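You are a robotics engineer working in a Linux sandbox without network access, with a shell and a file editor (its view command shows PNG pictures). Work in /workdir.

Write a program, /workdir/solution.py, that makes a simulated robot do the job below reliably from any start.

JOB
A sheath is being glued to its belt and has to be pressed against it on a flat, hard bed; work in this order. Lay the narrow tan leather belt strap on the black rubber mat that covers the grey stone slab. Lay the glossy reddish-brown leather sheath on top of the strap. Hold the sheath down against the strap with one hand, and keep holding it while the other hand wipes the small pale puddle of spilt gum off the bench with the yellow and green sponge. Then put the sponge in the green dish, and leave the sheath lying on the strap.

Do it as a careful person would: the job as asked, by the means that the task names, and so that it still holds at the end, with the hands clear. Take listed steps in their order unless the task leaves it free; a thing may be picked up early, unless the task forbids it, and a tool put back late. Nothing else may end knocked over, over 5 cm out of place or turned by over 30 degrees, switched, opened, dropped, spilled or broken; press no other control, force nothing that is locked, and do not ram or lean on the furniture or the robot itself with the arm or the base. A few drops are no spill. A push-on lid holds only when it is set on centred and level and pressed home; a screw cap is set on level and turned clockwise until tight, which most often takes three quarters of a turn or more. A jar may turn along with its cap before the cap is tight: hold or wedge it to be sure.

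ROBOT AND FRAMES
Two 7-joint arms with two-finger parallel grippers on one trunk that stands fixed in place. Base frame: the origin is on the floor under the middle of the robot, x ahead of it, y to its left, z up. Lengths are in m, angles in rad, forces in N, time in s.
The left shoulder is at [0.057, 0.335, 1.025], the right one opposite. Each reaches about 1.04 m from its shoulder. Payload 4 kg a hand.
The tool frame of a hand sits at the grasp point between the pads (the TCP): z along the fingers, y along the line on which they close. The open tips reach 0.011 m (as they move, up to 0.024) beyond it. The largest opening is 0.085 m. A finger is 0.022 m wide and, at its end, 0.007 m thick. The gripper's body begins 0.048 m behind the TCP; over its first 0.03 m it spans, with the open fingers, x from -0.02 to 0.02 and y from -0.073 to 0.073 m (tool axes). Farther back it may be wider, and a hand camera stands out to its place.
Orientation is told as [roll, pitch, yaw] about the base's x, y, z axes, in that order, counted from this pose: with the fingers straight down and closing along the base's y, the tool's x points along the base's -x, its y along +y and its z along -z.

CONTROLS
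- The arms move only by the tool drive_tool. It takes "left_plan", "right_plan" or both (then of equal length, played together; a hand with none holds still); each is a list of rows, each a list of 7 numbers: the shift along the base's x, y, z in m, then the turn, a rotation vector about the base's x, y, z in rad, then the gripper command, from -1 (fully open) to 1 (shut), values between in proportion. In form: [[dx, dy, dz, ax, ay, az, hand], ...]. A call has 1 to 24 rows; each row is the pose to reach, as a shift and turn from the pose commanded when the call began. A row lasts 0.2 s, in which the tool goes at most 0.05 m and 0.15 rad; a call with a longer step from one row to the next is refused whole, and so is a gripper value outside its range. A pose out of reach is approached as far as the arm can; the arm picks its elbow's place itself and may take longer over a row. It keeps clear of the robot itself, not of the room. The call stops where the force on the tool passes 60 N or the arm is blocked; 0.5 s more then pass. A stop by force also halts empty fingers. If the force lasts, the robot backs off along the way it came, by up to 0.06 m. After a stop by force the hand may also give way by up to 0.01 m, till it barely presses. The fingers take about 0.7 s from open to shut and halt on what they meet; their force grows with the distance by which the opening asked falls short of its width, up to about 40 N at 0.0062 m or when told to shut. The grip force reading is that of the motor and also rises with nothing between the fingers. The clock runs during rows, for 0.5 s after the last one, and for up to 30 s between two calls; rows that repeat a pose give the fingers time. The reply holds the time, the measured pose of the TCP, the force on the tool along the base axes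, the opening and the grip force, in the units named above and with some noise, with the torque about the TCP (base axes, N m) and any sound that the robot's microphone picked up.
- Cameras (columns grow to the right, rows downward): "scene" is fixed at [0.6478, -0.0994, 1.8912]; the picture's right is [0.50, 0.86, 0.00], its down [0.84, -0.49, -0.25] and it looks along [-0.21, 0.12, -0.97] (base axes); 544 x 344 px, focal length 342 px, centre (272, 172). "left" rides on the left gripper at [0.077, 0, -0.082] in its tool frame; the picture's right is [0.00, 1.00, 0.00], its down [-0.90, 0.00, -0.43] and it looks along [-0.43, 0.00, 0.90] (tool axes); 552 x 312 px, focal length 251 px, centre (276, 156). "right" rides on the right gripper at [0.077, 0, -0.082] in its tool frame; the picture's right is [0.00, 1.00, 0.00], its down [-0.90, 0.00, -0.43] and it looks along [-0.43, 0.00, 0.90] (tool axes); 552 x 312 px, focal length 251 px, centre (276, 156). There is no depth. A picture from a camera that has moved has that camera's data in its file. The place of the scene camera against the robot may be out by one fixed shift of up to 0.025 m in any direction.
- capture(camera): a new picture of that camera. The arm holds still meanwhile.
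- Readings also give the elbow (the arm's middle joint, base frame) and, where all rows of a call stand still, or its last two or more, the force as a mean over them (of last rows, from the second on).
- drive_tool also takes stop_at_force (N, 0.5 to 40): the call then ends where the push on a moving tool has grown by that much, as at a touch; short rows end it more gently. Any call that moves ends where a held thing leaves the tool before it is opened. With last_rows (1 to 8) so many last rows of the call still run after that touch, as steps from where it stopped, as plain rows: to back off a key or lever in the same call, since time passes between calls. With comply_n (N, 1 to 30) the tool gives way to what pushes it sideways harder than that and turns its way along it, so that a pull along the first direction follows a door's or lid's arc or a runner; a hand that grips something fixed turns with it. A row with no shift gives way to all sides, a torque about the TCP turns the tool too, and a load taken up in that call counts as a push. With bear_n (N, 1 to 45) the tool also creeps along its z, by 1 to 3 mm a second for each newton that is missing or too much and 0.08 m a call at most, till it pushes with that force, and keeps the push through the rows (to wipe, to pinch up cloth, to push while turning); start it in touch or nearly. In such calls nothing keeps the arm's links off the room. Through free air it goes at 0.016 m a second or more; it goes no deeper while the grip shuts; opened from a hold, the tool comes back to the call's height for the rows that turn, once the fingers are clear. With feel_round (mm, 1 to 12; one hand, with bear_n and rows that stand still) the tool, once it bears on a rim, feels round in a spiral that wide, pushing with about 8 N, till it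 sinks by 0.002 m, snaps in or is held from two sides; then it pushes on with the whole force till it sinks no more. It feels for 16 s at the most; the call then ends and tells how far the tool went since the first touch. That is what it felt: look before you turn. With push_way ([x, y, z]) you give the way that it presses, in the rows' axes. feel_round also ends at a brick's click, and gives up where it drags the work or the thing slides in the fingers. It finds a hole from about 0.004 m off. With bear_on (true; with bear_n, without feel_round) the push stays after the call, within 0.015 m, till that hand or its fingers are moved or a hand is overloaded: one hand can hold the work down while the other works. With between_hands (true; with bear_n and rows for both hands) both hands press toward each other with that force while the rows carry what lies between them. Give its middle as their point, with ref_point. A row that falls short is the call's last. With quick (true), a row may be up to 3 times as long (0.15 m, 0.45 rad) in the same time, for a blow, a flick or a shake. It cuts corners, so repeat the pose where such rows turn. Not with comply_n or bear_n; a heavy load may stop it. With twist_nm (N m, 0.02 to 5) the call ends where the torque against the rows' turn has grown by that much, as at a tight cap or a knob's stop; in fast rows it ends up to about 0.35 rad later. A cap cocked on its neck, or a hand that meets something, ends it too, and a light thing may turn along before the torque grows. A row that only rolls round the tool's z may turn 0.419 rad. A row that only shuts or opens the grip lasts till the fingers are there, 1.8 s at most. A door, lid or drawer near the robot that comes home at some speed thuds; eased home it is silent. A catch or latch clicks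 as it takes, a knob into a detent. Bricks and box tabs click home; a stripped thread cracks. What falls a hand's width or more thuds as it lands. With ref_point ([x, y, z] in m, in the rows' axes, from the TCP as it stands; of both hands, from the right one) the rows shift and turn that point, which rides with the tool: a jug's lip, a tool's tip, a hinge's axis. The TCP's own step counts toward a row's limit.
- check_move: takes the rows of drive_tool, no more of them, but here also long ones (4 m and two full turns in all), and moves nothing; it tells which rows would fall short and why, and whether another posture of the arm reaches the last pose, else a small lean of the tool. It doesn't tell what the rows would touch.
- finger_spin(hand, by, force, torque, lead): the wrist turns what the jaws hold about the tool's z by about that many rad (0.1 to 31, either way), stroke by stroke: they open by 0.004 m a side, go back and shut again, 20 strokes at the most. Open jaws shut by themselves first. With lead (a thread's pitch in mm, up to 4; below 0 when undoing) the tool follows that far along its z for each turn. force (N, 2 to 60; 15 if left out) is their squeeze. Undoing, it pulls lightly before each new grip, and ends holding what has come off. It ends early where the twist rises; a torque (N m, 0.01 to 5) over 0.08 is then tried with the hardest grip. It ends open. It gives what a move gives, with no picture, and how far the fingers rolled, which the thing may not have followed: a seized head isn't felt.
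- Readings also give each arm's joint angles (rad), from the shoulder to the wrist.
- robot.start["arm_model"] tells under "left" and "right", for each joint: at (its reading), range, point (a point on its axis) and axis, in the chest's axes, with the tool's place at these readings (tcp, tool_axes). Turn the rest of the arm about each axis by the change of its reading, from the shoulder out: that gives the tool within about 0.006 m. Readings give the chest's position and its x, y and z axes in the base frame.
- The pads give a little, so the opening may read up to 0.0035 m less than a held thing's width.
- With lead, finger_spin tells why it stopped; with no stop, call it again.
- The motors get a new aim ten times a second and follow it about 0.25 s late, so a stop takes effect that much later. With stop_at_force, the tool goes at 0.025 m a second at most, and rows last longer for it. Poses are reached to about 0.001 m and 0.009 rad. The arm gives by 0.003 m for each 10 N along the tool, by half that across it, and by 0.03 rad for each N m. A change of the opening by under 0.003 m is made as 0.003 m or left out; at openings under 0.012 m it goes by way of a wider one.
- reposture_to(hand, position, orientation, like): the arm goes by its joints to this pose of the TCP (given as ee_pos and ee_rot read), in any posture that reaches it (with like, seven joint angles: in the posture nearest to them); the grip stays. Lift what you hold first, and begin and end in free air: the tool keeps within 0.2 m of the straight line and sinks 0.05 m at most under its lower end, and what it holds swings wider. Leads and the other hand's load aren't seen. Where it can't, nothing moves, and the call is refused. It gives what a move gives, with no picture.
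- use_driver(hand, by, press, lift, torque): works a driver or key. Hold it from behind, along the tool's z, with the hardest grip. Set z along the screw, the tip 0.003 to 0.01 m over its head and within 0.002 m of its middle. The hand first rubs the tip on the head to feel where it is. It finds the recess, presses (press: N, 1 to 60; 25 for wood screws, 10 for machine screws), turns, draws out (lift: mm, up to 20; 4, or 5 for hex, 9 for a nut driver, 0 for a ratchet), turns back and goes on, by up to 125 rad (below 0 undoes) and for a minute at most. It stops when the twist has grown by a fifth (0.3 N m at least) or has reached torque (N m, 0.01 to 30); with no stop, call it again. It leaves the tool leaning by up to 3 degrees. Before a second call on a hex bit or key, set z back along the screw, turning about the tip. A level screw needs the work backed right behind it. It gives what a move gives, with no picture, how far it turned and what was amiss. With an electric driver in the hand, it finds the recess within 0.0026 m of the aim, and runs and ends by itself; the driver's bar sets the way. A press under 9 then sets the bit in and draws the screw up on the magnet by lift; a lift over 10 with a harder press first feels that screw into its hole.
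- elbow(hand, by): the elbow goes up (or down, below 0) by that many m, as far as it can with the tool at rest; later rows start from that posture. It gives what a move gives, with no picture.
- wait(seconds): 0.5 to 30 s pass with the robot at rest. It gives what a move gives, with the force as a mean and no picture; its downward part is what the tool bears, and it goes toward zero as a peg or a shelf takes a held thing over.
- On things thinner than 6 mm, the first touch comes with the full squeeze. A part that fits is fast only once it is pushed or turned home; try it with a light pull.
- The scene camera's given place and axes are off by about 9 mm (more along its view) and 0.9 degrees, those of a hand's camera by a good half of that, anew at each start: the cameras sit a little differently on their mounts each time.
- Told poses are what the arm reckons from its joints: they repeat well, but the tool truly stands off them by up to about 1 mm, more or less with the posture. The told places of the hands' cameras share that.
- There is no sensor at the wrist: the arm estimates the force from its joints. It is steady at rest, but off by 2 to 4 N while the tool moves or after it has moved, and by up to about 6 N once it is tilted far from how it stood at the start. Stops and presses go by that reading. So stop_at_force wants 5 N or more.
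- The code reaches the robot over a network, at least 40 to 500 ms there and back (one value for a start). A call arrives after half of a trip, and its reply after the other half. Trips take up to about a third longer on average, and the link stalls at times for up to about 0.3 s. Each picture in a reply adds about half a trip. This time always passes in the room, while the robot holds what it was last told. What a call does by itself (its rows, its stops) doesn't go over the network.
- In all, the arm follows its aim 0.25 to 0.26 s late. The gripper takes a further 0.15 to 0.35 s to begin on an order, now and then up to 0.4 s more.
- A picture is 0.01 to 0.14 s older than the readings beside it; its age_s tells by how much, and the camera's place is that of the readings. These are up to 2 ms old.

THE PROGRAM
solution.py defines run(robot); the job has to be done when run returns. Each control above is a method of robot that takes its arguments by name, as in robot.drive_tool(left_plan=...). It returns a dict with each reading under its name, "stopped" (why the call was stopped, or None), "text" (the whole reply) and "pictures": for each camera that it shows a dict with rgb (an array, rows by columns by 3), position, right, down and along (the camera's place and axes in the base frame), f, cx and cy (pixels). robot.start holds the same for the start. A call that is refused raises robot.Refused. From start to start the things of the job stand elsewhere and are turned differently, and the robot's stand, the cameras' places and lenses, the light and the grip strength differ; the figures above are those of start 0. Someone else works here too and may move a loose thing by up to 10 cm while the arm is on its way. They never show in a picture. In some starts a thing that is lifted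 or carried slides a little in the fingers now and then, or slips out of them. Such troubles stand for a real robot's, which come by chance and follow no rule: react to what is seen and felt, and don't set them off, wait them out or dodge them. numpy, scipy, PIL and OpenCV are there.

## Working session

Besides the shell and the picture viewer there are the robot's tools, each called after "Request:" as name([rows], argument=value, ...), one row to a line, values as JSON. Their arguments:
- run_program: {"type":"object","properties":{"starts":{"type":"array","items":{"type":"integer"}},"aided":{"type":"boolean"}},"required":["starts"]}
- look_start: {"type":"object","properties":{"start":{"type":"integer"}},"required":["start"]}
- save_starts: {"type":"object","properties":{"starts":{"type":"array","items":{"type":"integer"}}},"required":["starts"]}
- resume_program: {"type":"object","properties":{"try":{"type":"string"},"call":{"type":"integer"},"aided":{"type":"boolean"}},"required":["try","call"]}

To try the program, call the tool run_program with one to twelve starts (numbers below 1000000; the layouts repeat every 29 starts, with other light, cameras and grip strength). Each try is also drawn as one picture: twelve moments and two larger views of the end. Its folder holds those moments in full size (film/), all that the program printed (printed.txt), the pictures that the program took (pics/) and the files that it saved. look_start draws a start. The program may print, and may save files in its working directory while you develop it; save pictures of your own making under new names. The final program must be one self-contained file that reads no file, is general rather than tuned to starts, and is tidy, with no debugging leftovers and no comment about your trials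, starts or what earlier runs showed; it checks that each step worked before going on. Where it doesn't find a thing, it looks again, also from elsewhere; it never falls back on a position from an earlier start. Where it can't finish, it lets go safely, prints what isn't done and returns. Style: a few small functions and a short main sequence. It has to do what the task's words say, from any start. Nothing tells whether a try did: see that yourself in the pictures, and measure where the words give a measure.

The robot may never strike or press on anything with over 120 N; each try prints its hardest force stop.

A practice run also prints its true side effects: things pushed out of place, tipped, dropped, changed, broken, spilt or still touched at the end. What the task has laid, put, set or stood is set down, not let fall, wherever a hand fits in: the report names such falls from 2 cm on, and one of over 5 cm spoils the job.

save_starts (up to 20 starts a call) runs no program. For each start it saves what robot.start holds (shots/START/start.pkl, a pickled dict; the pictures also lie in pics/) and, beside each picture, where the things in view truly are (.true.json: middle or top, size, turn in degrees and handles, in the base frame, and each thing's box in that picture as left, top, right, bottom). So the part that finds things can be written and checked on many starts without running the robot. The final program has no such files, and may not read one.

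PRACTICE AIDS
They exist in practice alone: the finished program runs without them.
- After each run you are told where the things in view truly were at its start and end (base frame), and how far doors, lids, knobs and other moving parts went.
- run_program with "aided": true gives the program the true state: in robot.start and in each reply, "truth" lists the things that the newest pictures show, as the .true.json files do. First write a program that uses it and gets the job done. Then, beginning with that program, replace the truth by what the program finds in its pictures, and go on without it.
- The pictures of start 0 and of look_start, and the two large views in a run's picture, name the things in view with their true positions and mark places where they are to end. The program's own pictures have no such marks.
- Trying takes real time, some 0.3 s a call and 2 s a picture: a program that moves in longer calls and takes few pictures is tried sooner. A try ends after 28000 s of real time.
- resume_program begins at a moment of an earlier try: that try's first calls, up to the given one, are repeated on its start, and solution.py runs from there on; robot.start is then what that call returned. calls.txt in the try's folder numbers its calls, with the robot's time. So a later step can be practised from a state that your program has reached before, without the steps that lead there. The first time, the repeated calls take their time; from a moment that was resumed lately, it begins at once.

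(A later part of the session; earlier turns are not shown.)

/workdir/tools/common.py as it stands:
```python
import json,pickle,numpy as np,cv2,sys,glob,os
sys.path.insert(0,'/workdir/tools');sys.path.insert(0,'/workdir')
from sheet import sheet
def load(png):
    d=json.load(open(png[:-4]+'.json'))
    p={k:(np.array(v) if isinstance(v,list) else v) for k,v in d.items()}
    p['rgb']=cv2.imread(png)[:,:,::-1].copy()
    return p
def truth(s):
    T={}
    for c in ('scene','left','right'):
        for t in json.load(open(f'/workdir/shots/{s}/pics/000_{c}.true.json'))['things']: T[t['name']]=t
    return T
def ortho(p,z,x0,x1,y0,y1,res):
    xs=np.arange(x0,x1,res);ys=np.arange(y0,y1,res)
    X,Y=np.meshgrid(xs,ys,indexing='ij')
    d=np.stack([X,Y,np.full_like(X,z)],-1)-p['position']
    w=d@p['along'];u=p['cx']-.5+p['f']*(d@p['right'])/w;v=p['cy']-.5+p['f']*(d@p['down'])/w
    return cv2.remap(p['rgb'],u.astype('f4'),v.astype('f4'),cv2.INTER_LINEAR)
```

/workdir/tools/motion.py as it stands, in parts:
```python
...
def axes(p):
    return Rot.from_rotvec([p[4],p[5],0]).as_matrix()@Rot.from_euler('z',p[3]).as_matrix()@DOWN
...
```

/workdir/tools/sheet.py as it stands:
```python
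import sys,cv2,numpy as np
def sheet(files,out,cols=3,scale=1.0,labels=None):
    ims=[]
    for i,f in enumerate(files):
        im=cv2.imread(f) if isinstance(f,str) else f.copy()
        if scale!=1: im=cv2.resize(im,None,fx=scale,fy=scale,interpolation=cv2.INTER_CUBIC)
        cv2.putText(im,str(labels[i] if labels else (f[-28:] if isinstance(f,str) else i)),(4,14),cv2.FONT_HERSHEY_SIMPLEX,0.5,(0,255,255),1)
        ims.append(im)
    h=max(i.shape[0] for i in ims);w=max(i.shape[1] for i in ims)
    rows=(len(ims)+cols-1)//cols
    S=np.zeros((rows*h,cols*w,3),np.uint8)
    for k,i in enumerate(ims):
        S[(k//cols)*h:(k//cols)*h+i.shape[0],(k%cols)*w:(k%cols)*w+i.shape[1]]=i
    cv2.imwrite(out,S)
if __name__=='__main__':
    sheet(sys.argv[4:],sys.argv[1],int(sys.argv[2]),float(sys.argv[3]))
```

View /workdir/view/a.png

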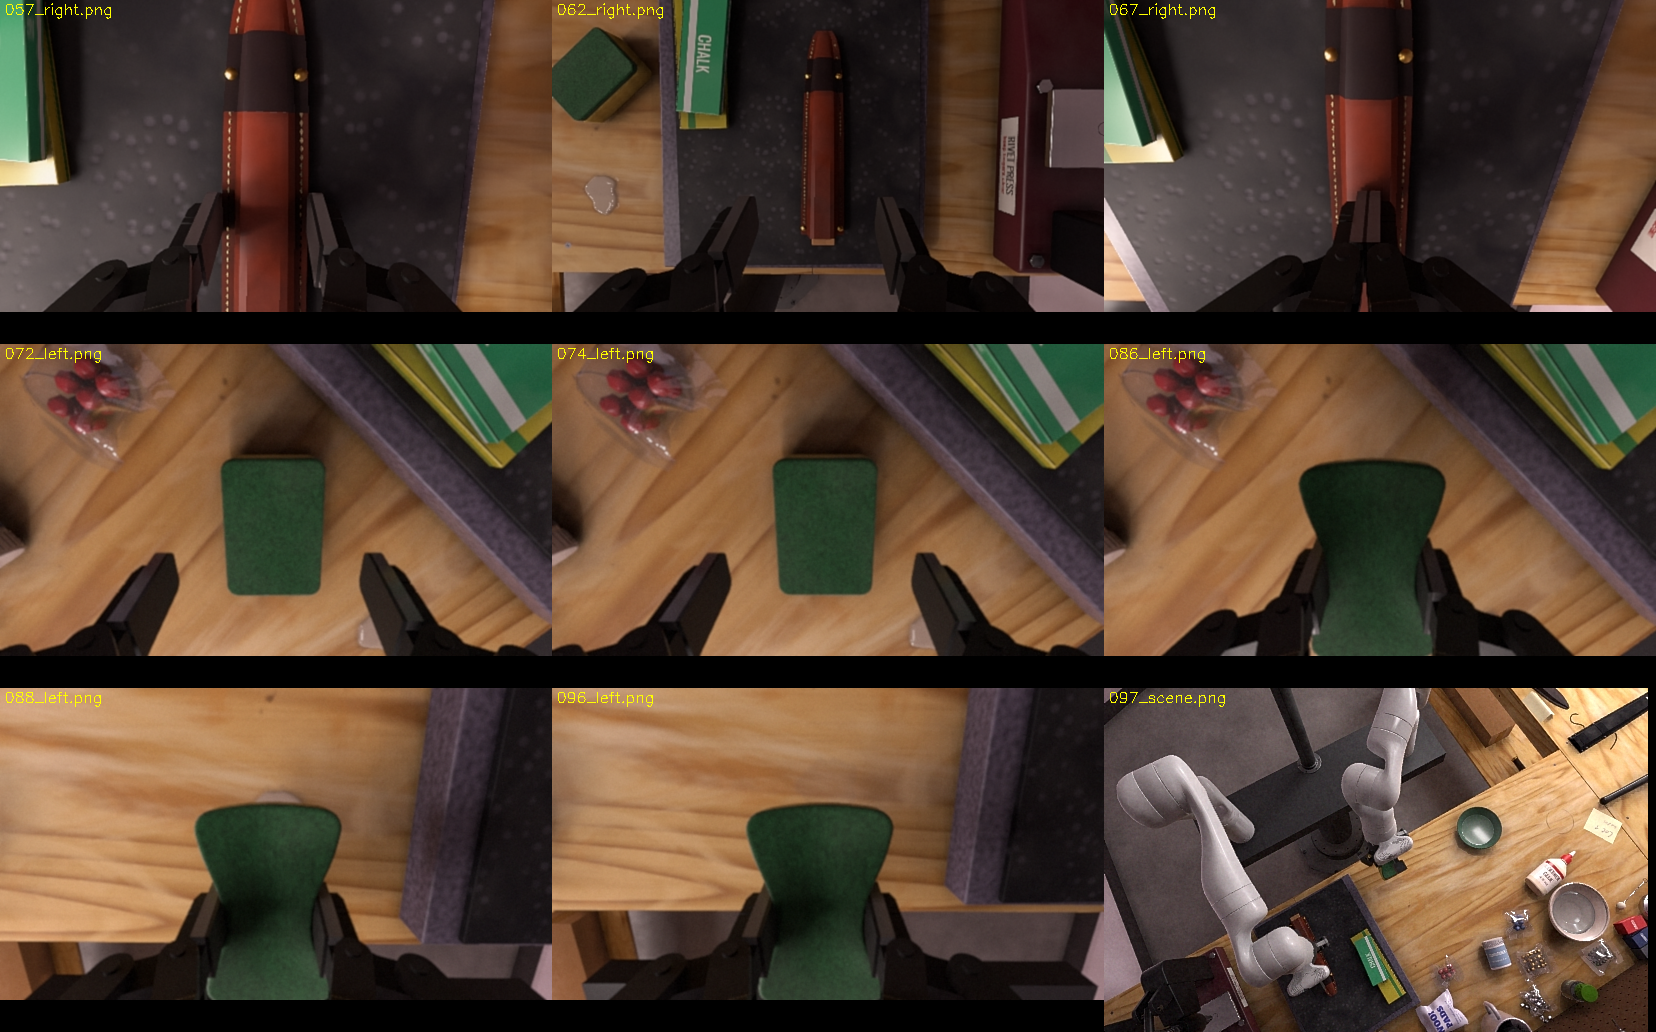

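```bash
cd /workdir; cat > tools/t2.py <<'E'
from common import *
np.set_printoptions(precision=2,suppress=True,linewidth=200)
def feats(rgb):
    L=np.log(cv2.GaussianBlur(rgb.astype('f4'),(0,0),1.0)+6)
    return np.stack([L[...,0]-L[...,1],L[...,1]-L[...,2],L.mean(-1)],-1)
def proj(p,P):
    d=np.array(P)-p['position'];w=d@p['along']
    return p['cx']+p['f']*(d@p['right'])/w,p['cy']+p['f']*(d@p['down'])/w
R={}
for s in range(29):
  T=truth(s)
  for c in ('left','right'):
    p=load(f'/workdir/shots/{s}/pics/000_{c}.png');F=feats(p['rgb'])
    m=(F[...,0]>0.12)&(F[...,0]<0.6)&(F[...,1]>0.2)&(F[...,1]<0.8);m&=F[...,2]>np.median(F[...,2][m])-0.15
    ref=np.median(F[m],0);R.setdefault('wood',[]).append(ref)
    mat=np.array(T['pounding mat']['centre'])
    pts={n:T[n]['centre'] for n in('leather strap','russet sheath','green dish','pack of chalk')}
    pts['sponge']=[*T['sponge']['centre'][:2],0.942]
    pts['mat']=mat+[-0.13,0.08,0];pts['puddle']=[mat[0]-0.112,mat[1]+0.257,0.91]
    pts['slab']=mat+[-0.1,0.147,-0.003];pts['dishwall']=np.array(pts['green dish'])+[-0.057,0,0.004]
    for n,P in pts.items():
        u,v=proj(p,P)
        if 3<u<549 and 3<v<309 and (v<195 or 190<u<355):
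            R.setdefault(n,[]).append(np.median(F[int(v)-2:int(v)+3,int(u)-2:int(u)+3].reshape(-1,3),0)-ref)
for n,v in R.items():
    v=np.array(v);q=np.percentile(v,[0,15,50,85,100],axis=0);print('%-14s'%n,len(v),'a',q[:,0],'b',q[:,1],'l',q[:,2])
print()
for f in sorted(glob.glob('/workdir/runs/006_start0/pics/*right.png'))[-9:]:
    F=feats(load(f)['rgb'])
    m=(F[...,0]>0.12)&(F[...,0]<0.6)&(F[...,1]>0.2)&(F[...,1]<0.8);m&=F[...,2]>np.median(F[...,2][m])-0.15
    print(f[-14:],np.median(F[m],0),m.mean().round(2))
E
cd tools; python3 t2.py; python3 - <<'E'
from common import *
a=cv2.imread('/workdir/runs/006_start0/pics/097_scene.png')[130:240,230:350]
b=cv2.imread('/workdir/runs/006_start0/pics/000_scene.png')[130:240,230:350]
c=cv2.imread('/workdir/runs/006_start0/pics/072_left.png')[190:312,60:210]
d=cv2.imread('/workdir/runs/003_start0/pics/010_right.png')[180:312,120:270]
sheet([b,a,c,d],'/workdir/view/a.png',4,2.6)
E
```

```text
wood           58 a [0.25 0.27 0.29 0.32 0.37] b [0.33 0.38 0.42 0.46 0.5 ] l [4.61 4.77 4.88 4.96 5.15]
leather strap  23 a [0.04 0.05 0.06 0.08 0.09] b [-0.06 -0.05 -0.04 -0.03 -0.01] l [-0.13 -0.07 -0.01  0.04  0.13]
russet sheath  32 a [0.46 0.57 0.58 0.6  0.72] b [-0.22 -0.12 -0.1  -0.09  0.1 ] l [-1.71 -1.02 -0.93 -0.88 -0.67]
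green dish     20 a [-0.55 -0.53 -0.48 -0.42 -0.38] b [-0.29 -0.26 -0.23 -0.21 -0.2 ] l [-0.65 -0.62 -0.57 -0.4  -0.08]
puddle         49 a [-0.15 -0.13 -0.12 -0.1  -0.06] b [-0.33 -0.32 -0.31 -0.3  -0.23] l [-0.17 -0.04  0.11  0.17  0.24]
dishwall       31 a [-0.59 -0.58 -0.52 -0.24 -0.08] b [-0.28 -0.22 -0.19 -0.16 -0.1 ] l [-1.08 -1.01 -0.88 -0.32 -0.13]
pack of chalk  25 a [-0.68 -0.59 -0.53 -0.42 -0.34] b [-0.37 -0.31 -0.25 -0.23 -0.18] l [-0.08 -0.02  0.05  0.19  0.33]
sponge         24 a [-0.61 -0.58 -0.56 -0.54 -0.53] b [-0.18 -0.18 -0.15 -0.13 -0.11] l [-0.62 -0.59 -0.52 -0.4  -0.33]
mat            32 a [-0.21 -0.19 -0.18 -0.17 -0.15] b [-0.51 -0.49 -0.47 -0.46 -0.45] l [-1.42 -1.23 -1.17 -1.08 -0.94]
slab           34 a [-0.18 -0.14 -0.13 -0.1  -0.03] b [-0.61 -0.6  -0.58 -0.51 -0.08] l [-1.35 -0.55 -0.46 -0.36 -0.1 ]

/037_right.png [0.31 0.42 4.85] 0.41
/040_right.png [0.32 0.41 4.72] 0.56
/042_right.png [0.32 0.4  4.75] 0.52
/048_right.png [0.31 0.36 4.66] 0.54
/051_right.png [0.32 0.4  4.65] 0.42
/053_right.png [0.36 0.4  4.26] 0.14
/057_right.png [0.38 0.41 4.53] 0.11
/062_right.png [0.33 0.4  4.59] 0.16
/067_right.png [0.34 0.41 4.63] 0.1[ WARN:0@0.020] global loadsave.cpp:275 findDecoder imread_('/workdir/runs/006_start0/pics/000_scene.png'): can't open/read file: check file path/integrity
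Traceback (most recent call last):
  File "<stdin>", line 3, in <module>
TypeError: 'NoneType' object is not subscriptable
```

View /workdir/view/a.png

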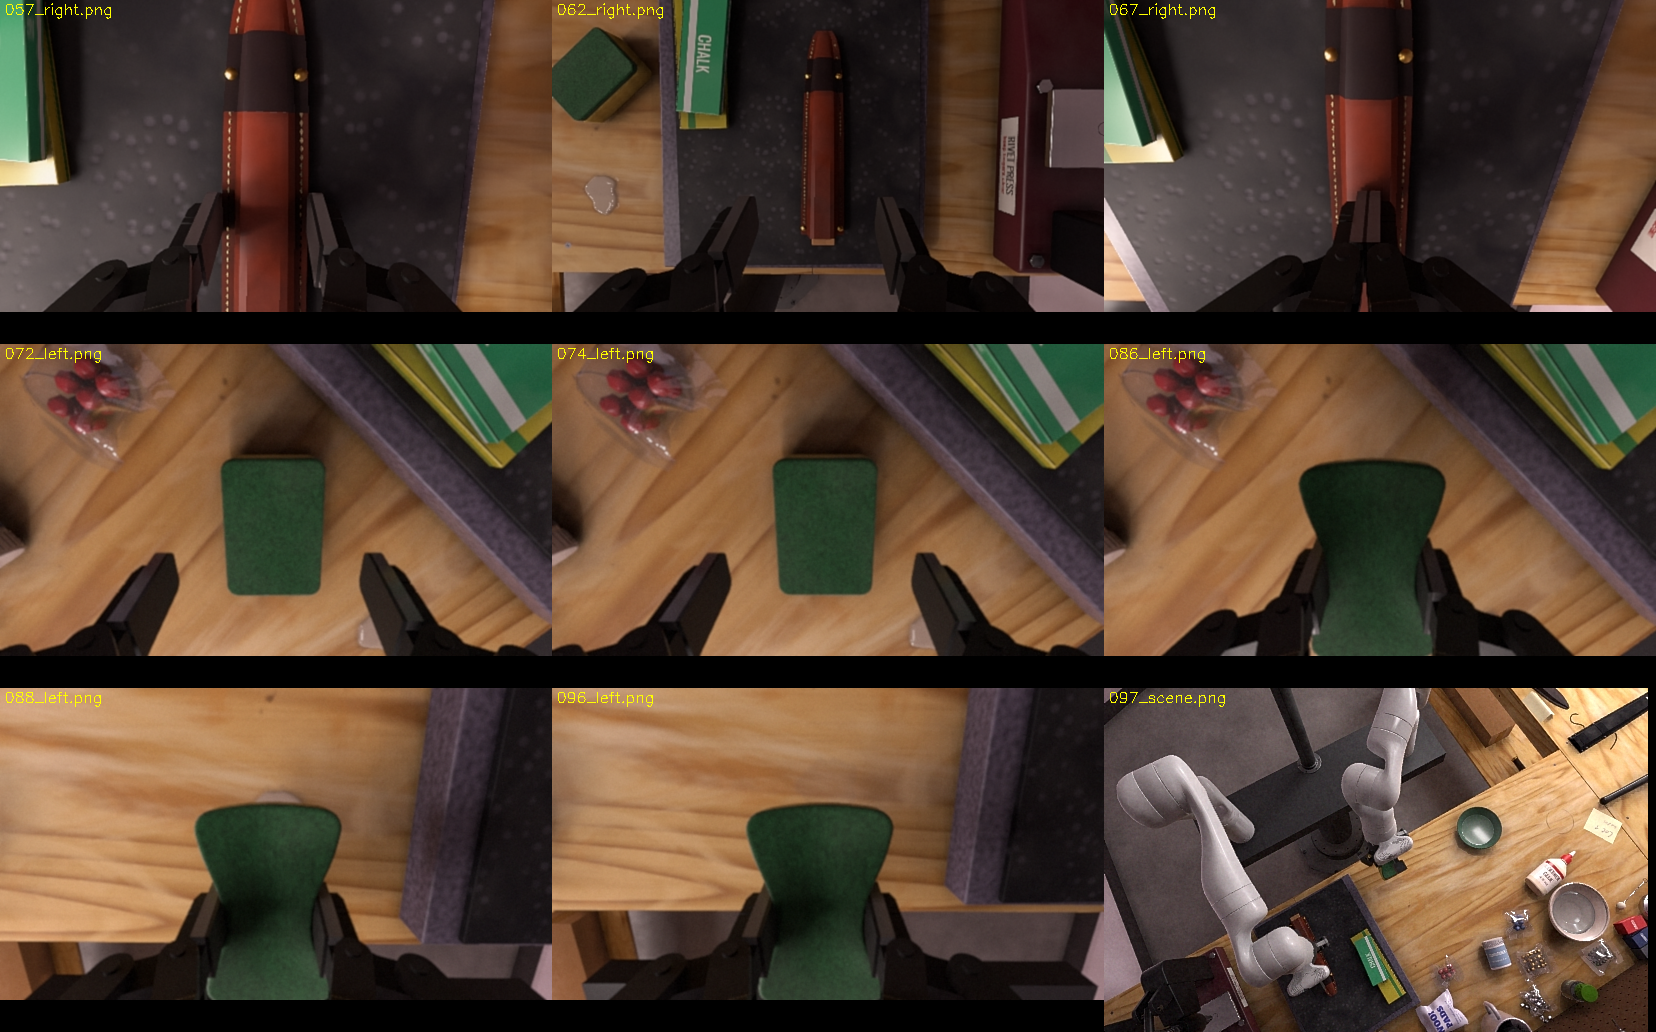

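```bash
cd /workdir; mkdir -p src; cat > src/a_see.py <<'E'
"""Lay the strap on the mat and the sheath on the strap, hold the sheath down with the right
hand while the left one wipes up the gum, and put the sponge in the dish.

A pose is [x, y, z, heading, lean, roll]. The heading is the way to the hand's camera; the
lean tips the fingers forward along the heading, the roll to its left.
"""
from collections import namedtuple
from itertools import product

import cv2
import numpy as np
from scipy.spatial.transform import Rotation

Kind = namedtuple("Kind", "name length width height corner")
Spot = namedtuple("Spot", "xy heading level")  # level: the height of what a thing lies on

STRAP = Kind("strap", 0.221, 0.025, 0.0035, 0.004)
SHEATH = Kind("sheath", 0.217, 0.041, 0.017, 0.008)
SPONGE = Kind("sponge", 0.090, 0.060, 0.032, 0.008)
DISH = Kind("dish", 0.130, 0.130, 0.024, 0.065)
SLAB = Kind("slab", 0.390, 0.300, 0.041, 0.0)
GUM = Kind("gum", 0.040, 0.040, 0.0, 0.020)

BENCH = 0.910
BED = BENCH + SLAB.height
WIDE = 0.085  # the largest opening


def along(heading):
    return np.array([np.cos(heading), np.sin(heading)])


def across(heading):
    return along(heading + np.pi / 2)


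def ramp(value, zero, one):
    return np.clip((value - zero) / (one - zero), 0, 1)


def tip_reach(gap):
    """How far the finger tips stand out beyond the TCP at this opening."""
    return np.sqrt(0.057**2 - (gap / 2 - 0.006) ** 2) - 0.033


# ---------------------------------------------------------------- seeing

def colours(picture):
    """Log red/green, log green/blue and log brightness of each pixel."""
    log = np.log(cv2.GaussianBlur(np.float32(picture["rgb"]), (0, 0), 1.0) + 6)
    return np.dstack([log[..., 0] - log[..., 1], log[..., 1] - log[..., 2], log.mean(2)])


def wood_colour(picture):
    """The colour of the bench in this camera; all other colours are told against it."""
    pixels = colours(picture).reshape(-1, 3)
    warm = pixels[(abs(pixels[:, 0] - 0.35) < 0.25) & (abs(pixels[:, 1] - 0.5) < 0.32)]
    return np.median(warm[warm[:, 2] >= np.percentile(warm[:, 2], 35)], axis=0)


def silhouette(picture, boxes, shift=(0, 0)):
    """The mask of boxes in the tool frame, and of their mirror images, in a hand's picture."""
    mask = np.zeros(picture["rgb"].shape[:2], np.uint8)
    for box, side in product(boxes, (-1, 1)):
        x, y, z = (np.array(list(product(*box))) * [1, side, 1] - [0.077, 0, -0.082]).T
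        pixels = np.c_[y, -0.903 * x - 0.43 * z] / (0.903 * z - 0.43 * x)[:, None]
        pixels = pixels * picture["f"] + [picture["cx"], picture["cy"]] + shift
        cv2.fillConvexPoly(mask, cv2.convexHull(np.int32(pixels)), 1)
    return mask


def finger_boxes(gap):
    y, tip = gap / 2, tip_reach(gap)
    return [[(-0.011, 0.011), (y, y + 0.007), (tip - 0.04, tip)],
            [(-0.011, 0.013), (y + 0.005, y + 0.016), (tip - 0.05, tip - 0.014)],
            [(-0.015, 0.02), (y, y + 0.035), (-0.048, tip - 0.04)],
            [(-0.02, 0.02), (0, 0.073), (-0.06, -0.048)]]


def finger_shift(picture, wood, gap):
    """By how many pixels the fingers are seen off their place: the error of the camera's mount."""
    pad, *links = finger_boxes(gap)
    pads, rest = silhouette(picture, [pad]), cv2.dilate(silhouette(picture, links), np.ones((9, 9)))
    outer = (cv2.dilate(pads, np.ones((9, 9))) > pads) & (rest == 0)
    inner = (cv2.dilate(np.uint8(outer), np.ones((9, 9))) > 0) & (pads > 0)
    edge = np.float32(outer / outer.sum() - inner / inner.sum())
    bright = np.float32(ramp(colours(picture)[..., 2] - wood[2], -1.1, -0.4))
    contrast = cv2.matchTemplate(np.pad(bright, 30, mode="edge"), edge, cv2.TM_CCORR)
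    _, best, _, place = cv2.minMaxLoc(contrast)
    return best, np.array(place) - 30.0


class View:
    """A picture, with its colours and the mask of what the hand does not hide in it."""

    def __init__(self, picture, wood, shift=(0, 0), hidden=None):
        self.picture = picture
        self.eye = picture["position"] + (shift[0] * picture["right"] + shift[1] * picture["down"]) * 0.115 / picture["f"]
        self.red, self.yellow, self.light = np.moveaxis(colours(picture) - wood, 2, 0)
        self.seen = np.ones_like(self.red) if hidden is None else np.float32(hidden == 0)
        self.wood = ramp(abs(self.red - 0.02), 0.2, 0.15) * ramp(abs(self.yellow - 0.03), 0.3, 0.22) * ramp(self.light, -1.0, -0.8)

    def against_wood(self, value, low, high):
        """A colour value less its mean on the wood round about, which follows light and shade."""
        sigma = 0.04 * self.picture["f"] / (self.eye[2] - BENCH)
        weight = self.wood * self.seen + 1e-3
        mean = cv2.GaussianBlur(value * weight, (0, 0), sigma) / cv2.GaussianBlur(weight, (0, 0), sigma)
        return value - np.clip(mean, low, high)

    def likeness(self, kind):
        """How much each pixel looks like that kind of thing, from 0 to 1."""
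        red, yellow, light = self.red, self.yellow, self.light
        if kind is STRAP:
            pink = self.against_wood(red - 0.48 * yellow, -0.03, 0.04)
            return ramp(pink, 0.005, 0.045) * self.wood * ramp(red, -0.06, -0.02)
        if kind is SHEATH:
            return ramp(red, 0.1, 0.25)
        if kind is SPONGE:
            return ramp(red, -0.28, -0.42)
        if kind is DISH:
            return np.maximum(ramp(red, -0.22, -0.36), 0.5 * ramp(red, -0.12, -0.2) * ramp(light, -0.3, 0))
        if kind is SLAB:
            return ramp(yellow, -0.25, -0.35) * ramp(light, 0.1, -0.1)
        pale = self.against_wood(yellow, -0.12, 0.12)
        return ramp(pale, -0.11, -0.2) * ramp(light, -0.7, -0.45) * ramp(red, -0.33, -0.25)

    def plan(self, image, centre, heading, z, half, step):
        """The image as seen from straight above on the level z: columns run along the heading."""
        p = self.picture
        lens = np.array([p["f"] * p["right"] + (p["cx"] - 0.5) * p["along"],
                         p["f"] * p["down"] + (p["cy"] - 0.5) * p["along"], p["along"]])
        u, v = along(heading) * step, across(heading) * step
        grid = np.array([[*u, 0], [*v, 0], np.array([*(centre - half * (u + v)), z]) - self.eye]).T
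        return cv2.warpPerspective(np.float32(image), lens @ grid, (2 * half + 1,) * 2,
                                   flags=cv2.INTER_LINEAR | cv2.WARP_INVERSE_MAP)


def outline(kind, step, margin=0.0):
    """A thing's footprint, grown by a margin, as a mask."""
    x, y = (np.arange(-(n := int((size / 2 + 0.02) / step)), n + 1) * step for size in kind[1:3])
    dx = abs(x)[None, :] - kind.length / 2 + kind.corner
    dy = abs(y)[:, None] - kind.width / 2 + kind.corner
    distance = np.hypot(dx.clip(0), dy.clip(0)) + np.maximum(dx, dy).clip(None, 0) - kind.corner
    return np.float32(ramp(distance - margin, step / 2, -step / 2))


def mean_over(image, mask):
    return cv2.filter2D(image, -1, mask / mask.sum(), borderType=cv2.BORDER_CONSTANT)


def best_fit(view, like, kind, near, radius, headings, step):
    """Slide a thing's outline over the view: it should be filled with its colour, its surround not.

    Gives the best fit's score, the share of it that is in sight, and its spot."""
    inside, around = outline(kind, step), outline(kind, step, 0.016) - outline(kind, step, 0.005)
    half = int((radius + kind.length / 2 + 0.02) / step)
    u, v = np.meshgrid(*[np.arange(-half, half + 1) * step] * 2)
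    z = near.level + kind.height * (0.6 if kind in (SHEATH, SLAB, DISH) else 1)
    fits = []
    for heading in headings:
        has, seen = (view.plan(i, near.xy, heading, z, half, step) for i in (like, view.seen))
        score = mean_over(has, 2 * inside) * 2 - 2 * mean_over(has, around) - (share := mean_over(seen, inside))
        best = np.argmax(np.where(np.hypot(u, v) <= radius, score - 0.2 * np.hypot(u, v), -9))
        xy = near.xy + u.flat[best] * along(heading) + v.flat[best] * across(heading)
        fits.append((score.flat[best], share.flat[best], Spot(xy, heading, near.level)))
    return max(fits, key=lambda fit: fit[0])


def find(view, kind, near, radius):
    """The spot of a thing within that radius of another spot and on its level, or None."""
    like = view.likeness(kind) * view.seen
    turns = np.zeros(1) if kind.length == kind.width else np.radians(np.arange(-90, 90, 5))
    *_, rough = best_fit(view, like, kind, near, radius, turns, 0.004)
    turns = np.zeros(1) if kind.length == kind.width else rough.heading + np.radians(np.arange(-4, 4.1, 0.5))
    score, share, spot = best_fit(view, like, kind, rough, 0.015, turns, 0.002 if kind is SLAB else 0.001)
    find.last = score, share, spot
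    return spot if share > 0.45 and score > 0.25 * share else None
E
cat > tools/t3.py <<'E'
from common import *
import time
exec(open('/workdir/src/a_see.py').read())
np.set_printoptions(precision=2,suppress=True,linewidth=200)
N={STRAP:'leather strap',SHEATH:'russet sheath',SPONGE:'sponge',DISH:'green dish',SLAB:'granite slab',GUM:'gum'}
def tr(T,k):
    if k is GUM:
        m=T['pounding mat']['centre'];return np.array([m[0]-0.112,m[1]+0.257]),0
    t=T[N[k]]
    if 'yaw' in t: return np.array(t['centre'][:2]),np.radians(t['yaw'])
    q=np.array(t['corners']);e=max(q[1]-q[0],q[2]-q[1],key=lambda v:np.hypot(*v[:2]));return np.array(t['centre'][:2]),np.arctan2(e[1],e[0])
if __name__=='__main__':
  t0=time.time()
  for s in range(29):
    T=truth(s);p=load(f'/workdir/shots/{s}/pics/000_scene.png');v=View(p,wood_colour(p));o='%2d'%s
    for k in N:
        f=find(v,k,Spot(np.array([0.55,0.05]),0,BENCH),0.5);sc,sh,sp=find.last;xy,h=tr(T,k)
        o+=' | %s%.2f %4d %4d %3d'%(' ' if f else '!',sc/max(sh,.01),*(sp.xy-xy)*1000,0 if k in(DISH,GUM) else (np.degrees(sp.heading-h)+90)%180-90)
    print(o)
  print(time.time()-t0)
E
cd tools; python3 t3.py
```

```text
 0 |  0.57    2   14  -1 |  0.54    3   14   0 |  0.97    4   13   0 |  0.61    5   20   0 |  0.71    3   13   0 |  0.87    3   13   0
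 1 |  0.44   15    1   0 |  0.48    7    2   0 |  0.94   10    2   0 |  0.46    9    5   0 |  0.71    6    0   0 |  0.88    8    1   0
 2 |  0.65   50    1   0 |  0.58   45    3   0 |  0.99   44    2   0 |  0.79   47    5   0 |  0.69   45    1  -1 |  0.89   44    1   0
 3 |  0.58   10   13   0 |  0.54    5   15   0 |  1.00    9    9   0 |  0.75    8   23   0 |  0.55    5    6   0 |  0.89    4   11   0
 4 |  0.65    2    6   0 |  0.52   -3    5   0 |  0.94   -1    5   0 |  0.40   -5    8   0 |  0.71   -2    6   0 |  0.88   -4    4   0
 5 |  0.67   11   36   0 |  0.53    7   39   0 |  0.99   11   36   0 |  0.73    7   43   0 |  0.73    9   38   0 |  0.87    8   35   0
 6 |  0.76  -11   -2   0 |  0.61  -15   -2   0 |  0.97  -13   -4   0 |  0.75  -12    4   0 |  0.63  -14   -4   0 |  0.88  -14   -5   0
 7 |  0.70  -23    3   0 |  0.57  -27    6   0 |  0.99  -23    2   0 |  0.79  -27   10   0 |  0.36  -26   -2   0 |  0.86  -28    0   0
 8 |  0.80    0    3   0 |  0.61   -6    7   0 |  0.99    0    1   0 |  0.68   -5   18   0 |  0.58   -2   -4   0 |  0.87   -5    0   0
 9 |  0.75   -2  -18   0 |  0.66   -8  -16   0 |  0.99   -4  -20   0 |  0.83   -4  -13   0 |  0.43   -6  -21   0 |  0.88   -8  -21   0
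10 |  0.70   -7   11   0 |  0.57  -10   10   0 |  0.94   -8   11   0 |  0.54  -10   13   0 |  0.69  -11   15   0 |  0.86   -8   10   0
11 |  0.60   19    3   0 |  0.57   23    6   0 |  0.98   22    0   0 |  0.86   21   13   0 |  0.48   22    0   0 |  0.88   19    1   0
12 |  0.53   -7    7   0 |  0.52  -12    5   0 |  0.86  -11    8   0 |  0.49  -12    5   0 |  0.60   -6   12   0 |  0.86  -10    8   0
13 |  0.73   15  -12   0 |  0.45   13   -9   0 |  1.00   13  -12   0 |  0.61    9   -3   0 |  0.65    9  -19   0 |  0.88    9  -15   0
14 |  0.57   22  -21  -1 |  0.61   15  -19   0 |  1.00   17  -21   0 |  0.74   18  -18   0 |  0.44   13  -25   0 |  0.88   14  -24   0
15 |  0.76   11   -6   0 |  0.58    9   -3   1 |  1.00   13   -3   0 |  0.76    7   -4   0 |  0.46   14   -7   0 |  0.88   11  -10   0
16 |  0.76    9  -47   0 |  0.59    8  -47   0 |  0.98    7  -52   0 |  0.75    7  -38   0 | !0.14  -46  -37 -89 |  0.87    3  -53   0
17 |  0.73   16   10  -1 |  0.57   10   10   0 |  0.98   14    8   0 |  0.62   13   18   0 |  0.72   11    7   0 |  0.88   12    7   0
18 |  0.43    1    6   0 |  0.52   -3    9   0 |  0.98   -1    4   0 |  0.90    0   13   0 |  0.44    0    0   0 |  0.87   -4    3   0
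19 |  0.77   -9    2   0 |  0.44   -9    3   0 |  0.97  -10    2   0 |  0.68  -16    6   0 |  0.72  -10    3   1 |  0.89  -12    0   0
20 |  0.61   12   12   0 |  0.59    7   13   0 |  0.99    8   14   0 |  0.71    7   14   0 |  0.70    9   17   0 |  0.86    9   11   0
21 |  0.66    0   11  -1 |  0.58    0   15   0 |  1.00   -2    8   0 |  0.84   -1   22   0 |  0.51   -8    2  -1 |  0.87   -9    7   0
22 |  0.55    9  -11   0 |  0.61    7   -8   0 |  0.95    7  -10   0 |  0.86    8  -10   0 |  0.34   11  -10   0 |  0.88    7  -12   0
23 |  0.44   -4   22   0 |  0.49  -10   23   0 |  0.99   -4   20   1 |  0.55  -10   31   0 |  0.70   -7   16   0 |  0.89  -10   19   0
24 |  0.54   -6  -16  -1 |  0.61   -8  -12   0 |  0.99   -5  -20  -1 |  0.89   -4    0   0 | !0.12  -64    0  89 |  0.86  -14  -19   0
25 |  0.60   13    7   0 |  0.57    5   10   0 |  0.99   11    7   0 |  0.63    3   20   0 |  0.70    9    4   0 |  0.88    8    5   0
26 |  0.53   11    1   0 |  0.55    8    3   0 |  0.98   11    0   0 |  0.89    8    9   0 |  0.59   13   -3   0 |  0.88    8   -1   0
27 |  0.78   32   -5   0 |  0.54   28   -4   0 |  0.99   29   -5   0 |  0.71   27   -1   0 |  0.61   29  -10   0 |  0.89   27   -7   0Traceback (most recent call last):
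  File "/workdir/tools/t3.py", line 17, in <module>
    f=find(v,k,Spot(np.array([0.55,0.05]),0,BENCH),0.5);sc,sh,sp=find.last;xy,h=tr(T,k)
                                                                                ~~^^^^^
  File "/workdir/tools/t3.py", line 9, in tr
    t=T[N[k]]
      ~^^^^^^
KeyError: 'granite slab'
```

```bash
cd /workdir; cat > tools/t4.py <<'E'
from t3 import *
E={};ims=[]
for s in range(28):
  T=truth(s)
  for c in('left','right'):
    p=load(f'/workdir/shots/{s}/pics/000_{c}.png');w=wood_colour(p)
    q,sh=finger_shift(p,w,0.085)
    o='%2d %s %.2f %s'%(s,c[0],q,sh)
    hid=cv2.dilate(silhouette(p,finger_boxes(0.085),sh),np.ones((9,9)))
    if s in(1,5) : 
        im=p['rgb'][:,:,::-1].copy();cv2.drawContours(im,cv2.findContours(hid,0,1)[0],-1,(255,255,0));cv2.drawContours(im,cv2.findContours(silhouette(p,finger_boxes(0.085)[:1],sh),0,1)[0],-1,(255,0,255));ims.append(im[150:])
    for k in (STRAP,GUM,SHEATH):
      xy,h=tr(T,k)
      for nm,shf in(('raw',np.zeros(2)),('cal',sh)):
        v=View(p,w,shf,hid)
        f=find(v,k,Spot(xy+0.02,0,BENCH),0.15);sc,shr,sp=find.last
        if f and shr>0.9: E.setdefault((k.name,nm),[]).append((f.xy-xy)*1000)
      o+=' | %s%.2f %.2f %4d %4d'%(' ' if f else '!',sc/max(shr,.01),shr,*(sp.xy-xy)*1000)
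    if s<9 or q<0.3:print(o)
for k,v in E.items():print(k,len(v),np.mean(v,0),np.std(v,0),abs(np.array(v)).max(0))
sheet(ims,'/workdir/view/a.png',2,1.3)
E
cd tools; python3 t4.py
```

```text
 0 l 0.42 [-8. -2.] |  0.81 1.00   -1   -7 |  0.88 1.00    0  -10 |  0.61 1.00   -6   -7
 0 r 0.28 [-12.  10.] |  0.87 0.55    8  -16 |  0.82 1.00    9  -16 |  0.97 0.59    6  -18
 1 l 0.37 [-7. 10.] |  0.76 0.92   12  -16 |  0.84 1.00    9  -22 |  0.68 1.00    4  -12
 1 r 0.30 [20. 17.] |  0.78 1.00   20   20 |  0.79 1.00   17   16 |  0.81 0.85    9   19
 2 l 0.38 [-1. -4.] |  0.79 1.00   -3   -4 |  0.87 0.71   -8   -8 |  0.60 1.00  -11   -3
 2 r 0.39 [3. 3.] | !0.77 0.29    1   -9 |  0.79 1.00   -1   -6 | !0.94 0.25   -5   -8
 3 l 0.35 [10. -6.] |  0.82 0.92    5    6 |  0.88 1.00    4    1 |  0.71 1.00   -3    8
 3 r 0.27 [-2. -9.] | !0.72 0.39   -3   -4 |  0.80 1.00   -4   -2 | !0.95 0.32   -8   -4
 4 l 0.28 [2. 9.] |  0.83 0.63    8    1 |  0.84 1.00    9   -3 |  0.69 1.00    2    5
 4 r 0.36 [13.  0.] |  0.53 0.54   -1    7 |  0.83 1.00   -2    8 |  0.92 0.77   -5    5
 5 l 0.48 [ 7. -8.] |  0.63 1.00   -6    7 |  0.88 0.79  -10    4 |  0.57 1.00  -14    7
 5 r 0.33 [7. 1.] | !0.78 0.36    5    0 |  0.80 1.00    3    1 |  0.97 0.51   -1    0
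 6 l 0.56 [-1. -9.] |  0.75 0.45   -5    1 |  0.88 1.00   -6   -2 |  0.61 1.00  -14    1
 6 r 0.21 [10. -8.] |  0.63 0.54    1    5 |  0.86 0.91   -4    6 |  0.97 0.70   -1    1
 7 l 0.37 [-1. -6.] | !0.76 0.43    4    0 |  0.85 1.00    2   -5 |  0.67 1.00   -4    1
 7 r 0.27 [-13.   1.] | !0.79 0.35   -2  -11 |  0.84 1.00   -1  -15 |  0.97 0.53   -6  -20
 8 l 0.50 [ 0. -9.] |  0.77 0.88  -10    2 |  0.88 1.00  -10    1 |  0.53 1.00  -19    1
 8 r 0.32 [ 2. -3.] |  0.81 1.00    0   -4 |  0.80 1.00   -4   -6 | !0.97 0.36   -9   -3
 9 r 0.24 [ 2. 10.] | !0.61 0.42    4   -4 |  0.81 1.00    6   -3 |  0.95 0.58    0   -5
11 r 0.25 [24. 12.] |  0.54 0.71    3   13 |  0.82 1.00    5   15 | !0.85 0.37   61   18
13 r 0.24 [13.  0.] |  0.79 0.74   -4    7 |  0.87 1.00   -5    8 | !0.77 0.29    0   -2
16 r 0.23 [-4. 11.] |  0.77 0.54    4  -10 |  0.85 1.00    5  -10 |  0.91 0.50    8  -73
18 r 0.25 [30. 29.] | !0.00 -0.00  143  104 |  0.81 1.00   12   16 |  0.72 0.66    7   15
21 r 0.28 [1. 3.] | !0.84 0.33    6   -5 |  0.82 1.00    5   -2 |  0.85 0.75   63   -6
24 r 0.27 [ -4. -12.] | !0.60 0.18   -8   -4 |  0.80 1.00  -10   -3 | !0.87 0.16  -13   -4
25 r 0.30 [-3. -1.] | !0.73 0.32   -3   -9 |  0.81 1.00   -4   -8 | !0.95 0.31  -12  -10
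27 r 0.30 [  4. -10.] | !0.77 0.43   -5   -4 |  0.82 1.00   -7    0 |  0.76 0.45   50   28
('strap', 'raw') 20 [ 0.21 -1.17] [5.9 4.5] [10.99 12.  ]
('strap', 'cal') 19 [-0.81 -0.61] [11.23  7.98] [21.   20.01]
('gum', 'raw') 46 [-0.15 -3.04] [4.28 5.9 ] [ 9. 18.]
('gum', 'cal') 46 [ 0.41 -1.54] [7.97 9.22] [22. 23.]
('sheath', 'raw') 30 [-5.37  0.41] [6.66 4.4 ] [19. 12.]
('sheath', 'cal') 30 [-6.79  0.84] [10.64  6.71] [29.02 19.  ]
```

View /workdir/view/a.png

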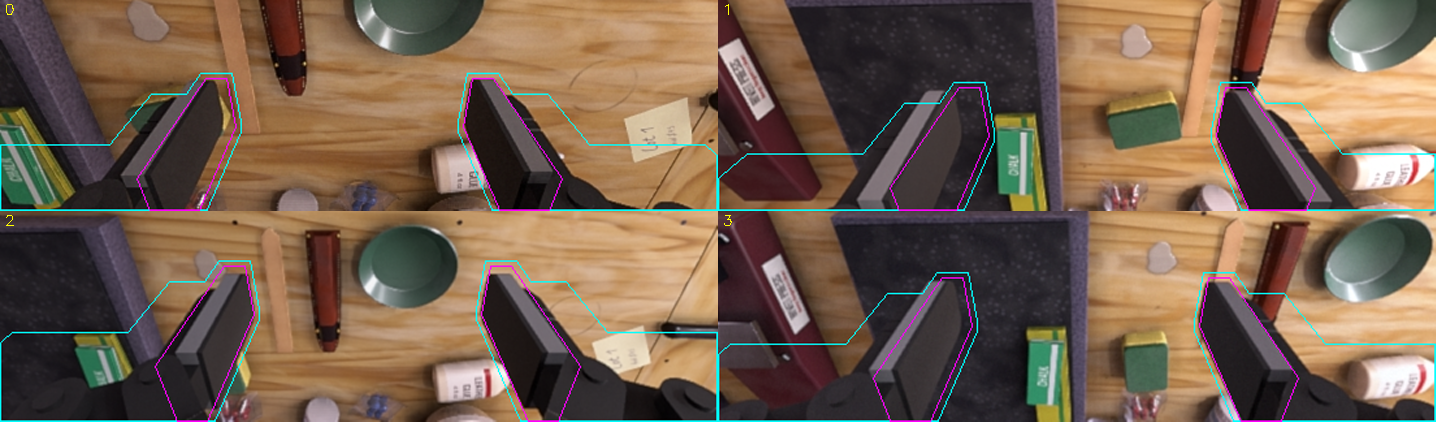

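```bash
cd /workdir; python3 - <<'E'
s=open('src/a_see.py').read()
a=s.index('def silhouette');b=s.index('    def against_wood')
s=s[:a]+'''def hand_pixels(picture, points, mount):
    """Where points in the tool frame show in the camera of that hand, shifted by mount."""
    d = (points - CAMERA_PLACE) @ CAMERA_AXES.T - mount
    return d[..., :2] / d[..., 2:] * picture["f"] + [picture["cx"] - 0.5, picture["cy"] - 0.5]


def hand_mask(picture, mount, gap, boxes=()):
    """The pixels that the fingers hide, and further boxes in the tool frame on either side."""
    y, tip = gap / 2, tip_reach(gap)
    fingers = [[(-0.011, 0.011), (y, y + 0.007), (tip - 0.04, tip)],
               [(-0.011, 0.011), (y, y + 0.016), (tip - 0.05, tip - 0.014)],
               [(-0.02, 0.016), (y, 0.05 + y / 2), (-0.06, tip - 0.046)]]
    mask = np.zeros(picture["rgb"].shape[:2], np.uint8)
    for box, side in product([*fingers, *boxes], (-1, 1)):
        corners = hand_pixels(picture, np.array(list(product(*box))) * [1, side, 1], mount)
        cv2.fillConvexPoly(mask, cv2.convexHull(np.int32(corners)), 1)
    return cv2.dilate(mask, np.ones((9, 9)))


def fit_mount(picture, gap):
    """The shift of a hand's camera that puts the pads' edges where they show against the wood.

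    Gives the contrast along these edges and the shift, in the camera's axes."""
    y, tip = gap / 2, tip_reach(gap)
    corners = np.array([[0.011, y + 0.007, tip - 0.01], [0.011, y + 0.007, tip], [0.011, y, tip],
                        [-0.011, y, tip], [-0.011, y, tip - 0.032]])
    edges = np.linspace(corners[:-1], corners[1:], 9)[1:-1]
    outward = 0.001 * np.array([[0, 1, 0], [0.8, 0, 1], [0, -0.5, 1], [-1, -0.7, 0]])
    rgb = cv2.GaussianBlur(np.float32(picture["rgb"]), (0, 0), 1.0)
    warm = rgb[..., 0] - rgb[..., 2]
    warm = ramp(warm, 0, np.percentile(warm, 75) + 10)
    best = np.zeros(3)
    for step, count in ((0.0015, 10), (0.0003, 6)):
        mounts = best + step * np.array(list(product(range(-count, count + 1), repeat=3)))
        contrast = 0
        for side, way in product((-1, 1), repeat=2):
            points = (edges + way * outward).reshape(-1, 3) * [1, side, 1]
            pixels = np.float32(hand_pixels(picture, points, mounts[:, None]))
            contrast += way * cv2.remap(warm, pixels, None, cv2.INTER_LINEAR, borderMode=cv2.BORDER_REPLICATE).mean(1) / 2
        best = mounts[contrast.argmax()]
    return contrast.max(), best


class View:
    """A picture, with its colours and the mask of what the hand does not hide in it."""

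    def __init__(self, picture, wood, mount=np.zeros(3), hidden=None):
        self.picture = picture
        self.eye = picture["position"] + mount @ np.array([picture[k] for k in ("right", "down", "along")])
        self.red, self.yellow, self.light = np.moveaxis(colours(picture) - wood, 2, 0)
        self.seen = np.ones_like(self.red) if hidden is None else np.float32(hidden == 0)
        self.wood = ramp(abs(self.red - 0.02), 0.2, 0.15) * ramp(abs(self.yellow - 0.03), 0.3, 0.22) * ramp(self.light, -1.0, -0.8)

'''+s[b:]
s=s.replace('WIDE = 0.085  # the largest opening\n','''WIDE = 0.085  # the largest opening
CAMERA_PLACE = np.array([0.077, 0, -0.082])  # of a hand's camera, in the tool frame
CAMERA_AXES = np.array([[0, 1, 0], [-0.903, 0, -0.43], [-0.43, 0, 0.903]])
''')
open('src/a_see.py','w').write(s)
E
cat > tools/t4.py <<'E'
from t3 import *
E={};ims=[];M=[]
for s in range(28):
  T=truth(s)
  for c in('left','right'):
    p=load(f'/workdir/shots/{s}/pics/000_{c}.png');w=wood_colour(p)
    q,sh=fit_mount(p,0.085)
    if c=='left':M.append([q,*sh*1000])
    hid=hand_mask(p,sh,0.085)
    for k in (STRAP,GUM,SHEATH):
      xy,h=tr(T,k)
      for nm,shf in(('raw',np.zeros(3)),('cal',sh)):
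        v=View(p,w,shf,hid)
        f=find(v,k,Spot(xy+0.02,0,BENCH),0.1);sc,shr,sp=find.last
        if f and shr>0.9: E.setdefault((c,k.name,nm),[]).append((f.xy-xy)*1000)
print(np.mean(M,0),np.std(M,0),np.min(M,0))
for k,v in E.items():print(k,len(v),np.mean(v,0),np.std(v,0),abs(np.array(v)).max(0))
for f,g in(('003_start0/pics/007_right',.085),('003_start0/pics/010_right',.045),('003_start0/pics/020_right',.025),('003_start0/pics/037_right',.085),('003_start0/pics/039_right',.07),('003_start0/pics/046_right',0),('006_start0/pics/072_left',.085)):
    p=load(f'/workdir/runs/{f}.png');t0=time.time();q,sh=fit_mount(p,g);print(f,'%.2f'%q,sh*1000,time.time()-t0)
    im=p['rgb'][:,:,::-1].copy();cv2.drawContours(im,cv2.findContours(hand_mask(p,sh,g),0,1)[0],-1,(255,255,0));ims.append(im[170:])
sheet(ims[:6],'/workdir/view/a.png',3,1)
E
cd tools; python3 t4.py
```

```text
[ 0.42 -0.75 -0.36  0.94] [0.09 3.05 4.01 4.54] [ 0.24 -6.9  -9.3  -9.9 ]
('left', 'strap', 'raw') 16 [-0.6  -1.65] [5.98 4.24] [10.01 12.  ]
('left', 'strap', 'cal') 16 [-0.43 -1.27] [4.48 2.14] [11.98  5.  ]
('left', 'gum', 'raw') 22 [-0.05 -3.45] [4.85 6.89] [ 9. 18.]
('left', 'gum', 'cal') 22 [-1.27 -3.09] [2.51 3.7 ] [6. 8.]
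('left', 'sheath', 'raw') 28 [-5.43  0.89] [6.74 4.15] [19. 12.]
('left', 'sheath', 'cal') 28 [-6.13  0.27] [5.03 2.82] [16.    7.33]
('right', 'gum', 'raw') 26 [-0.12 -2.85] [3.53 4.7 ] [ 9. 13.]
('right', 'gum', 'cal') 26 [-2.38 -5.27] [2.63 2.25] [7. 9.]
('right', 'strap', 'raw') 3 [4.33 0.32] [4.71 6.19] [10.99  8.99]
('right', 'strap', 'cal') 3 [ 0.66 -3.65] [2.04 2.05] [2.97 5.98]
('right', 'sheath', 'raw') 4 [-1.56 -6.59] [6.22 2.69] [11.78 10.53]
('right', 'sheath', 'cal') 3 [-3.95 -8.73] [1.5  2.67] [ 6.   11.14]
003_start0/pics/007_right 0.46 [ 5.7 -3.  -1.2] 0.05237317085266113
003_start0/pics/010_right 0.38 [ 5.7 -3.3  0.6] 0.05212140083312988
003_start0/pics/020_right 0.29 [ 6.  -3.9 -6. ] 0.051662445068359375
003_start0/pics/037_right 0.30 [ 5.7 -3.6 -2.4] 0.051163673400878906
003_start0/pics/039_right 0.21 [ 6.  -3.  -2.1] 0.05202603340148926
003_start0/pics/046_right 0.13 [  6.   -4.8 -12. ] 0.048388004302978516
006_start0/pics/072_left 0.54 [ 3.3 -3.3  2.1] 0.049445152282714844
```

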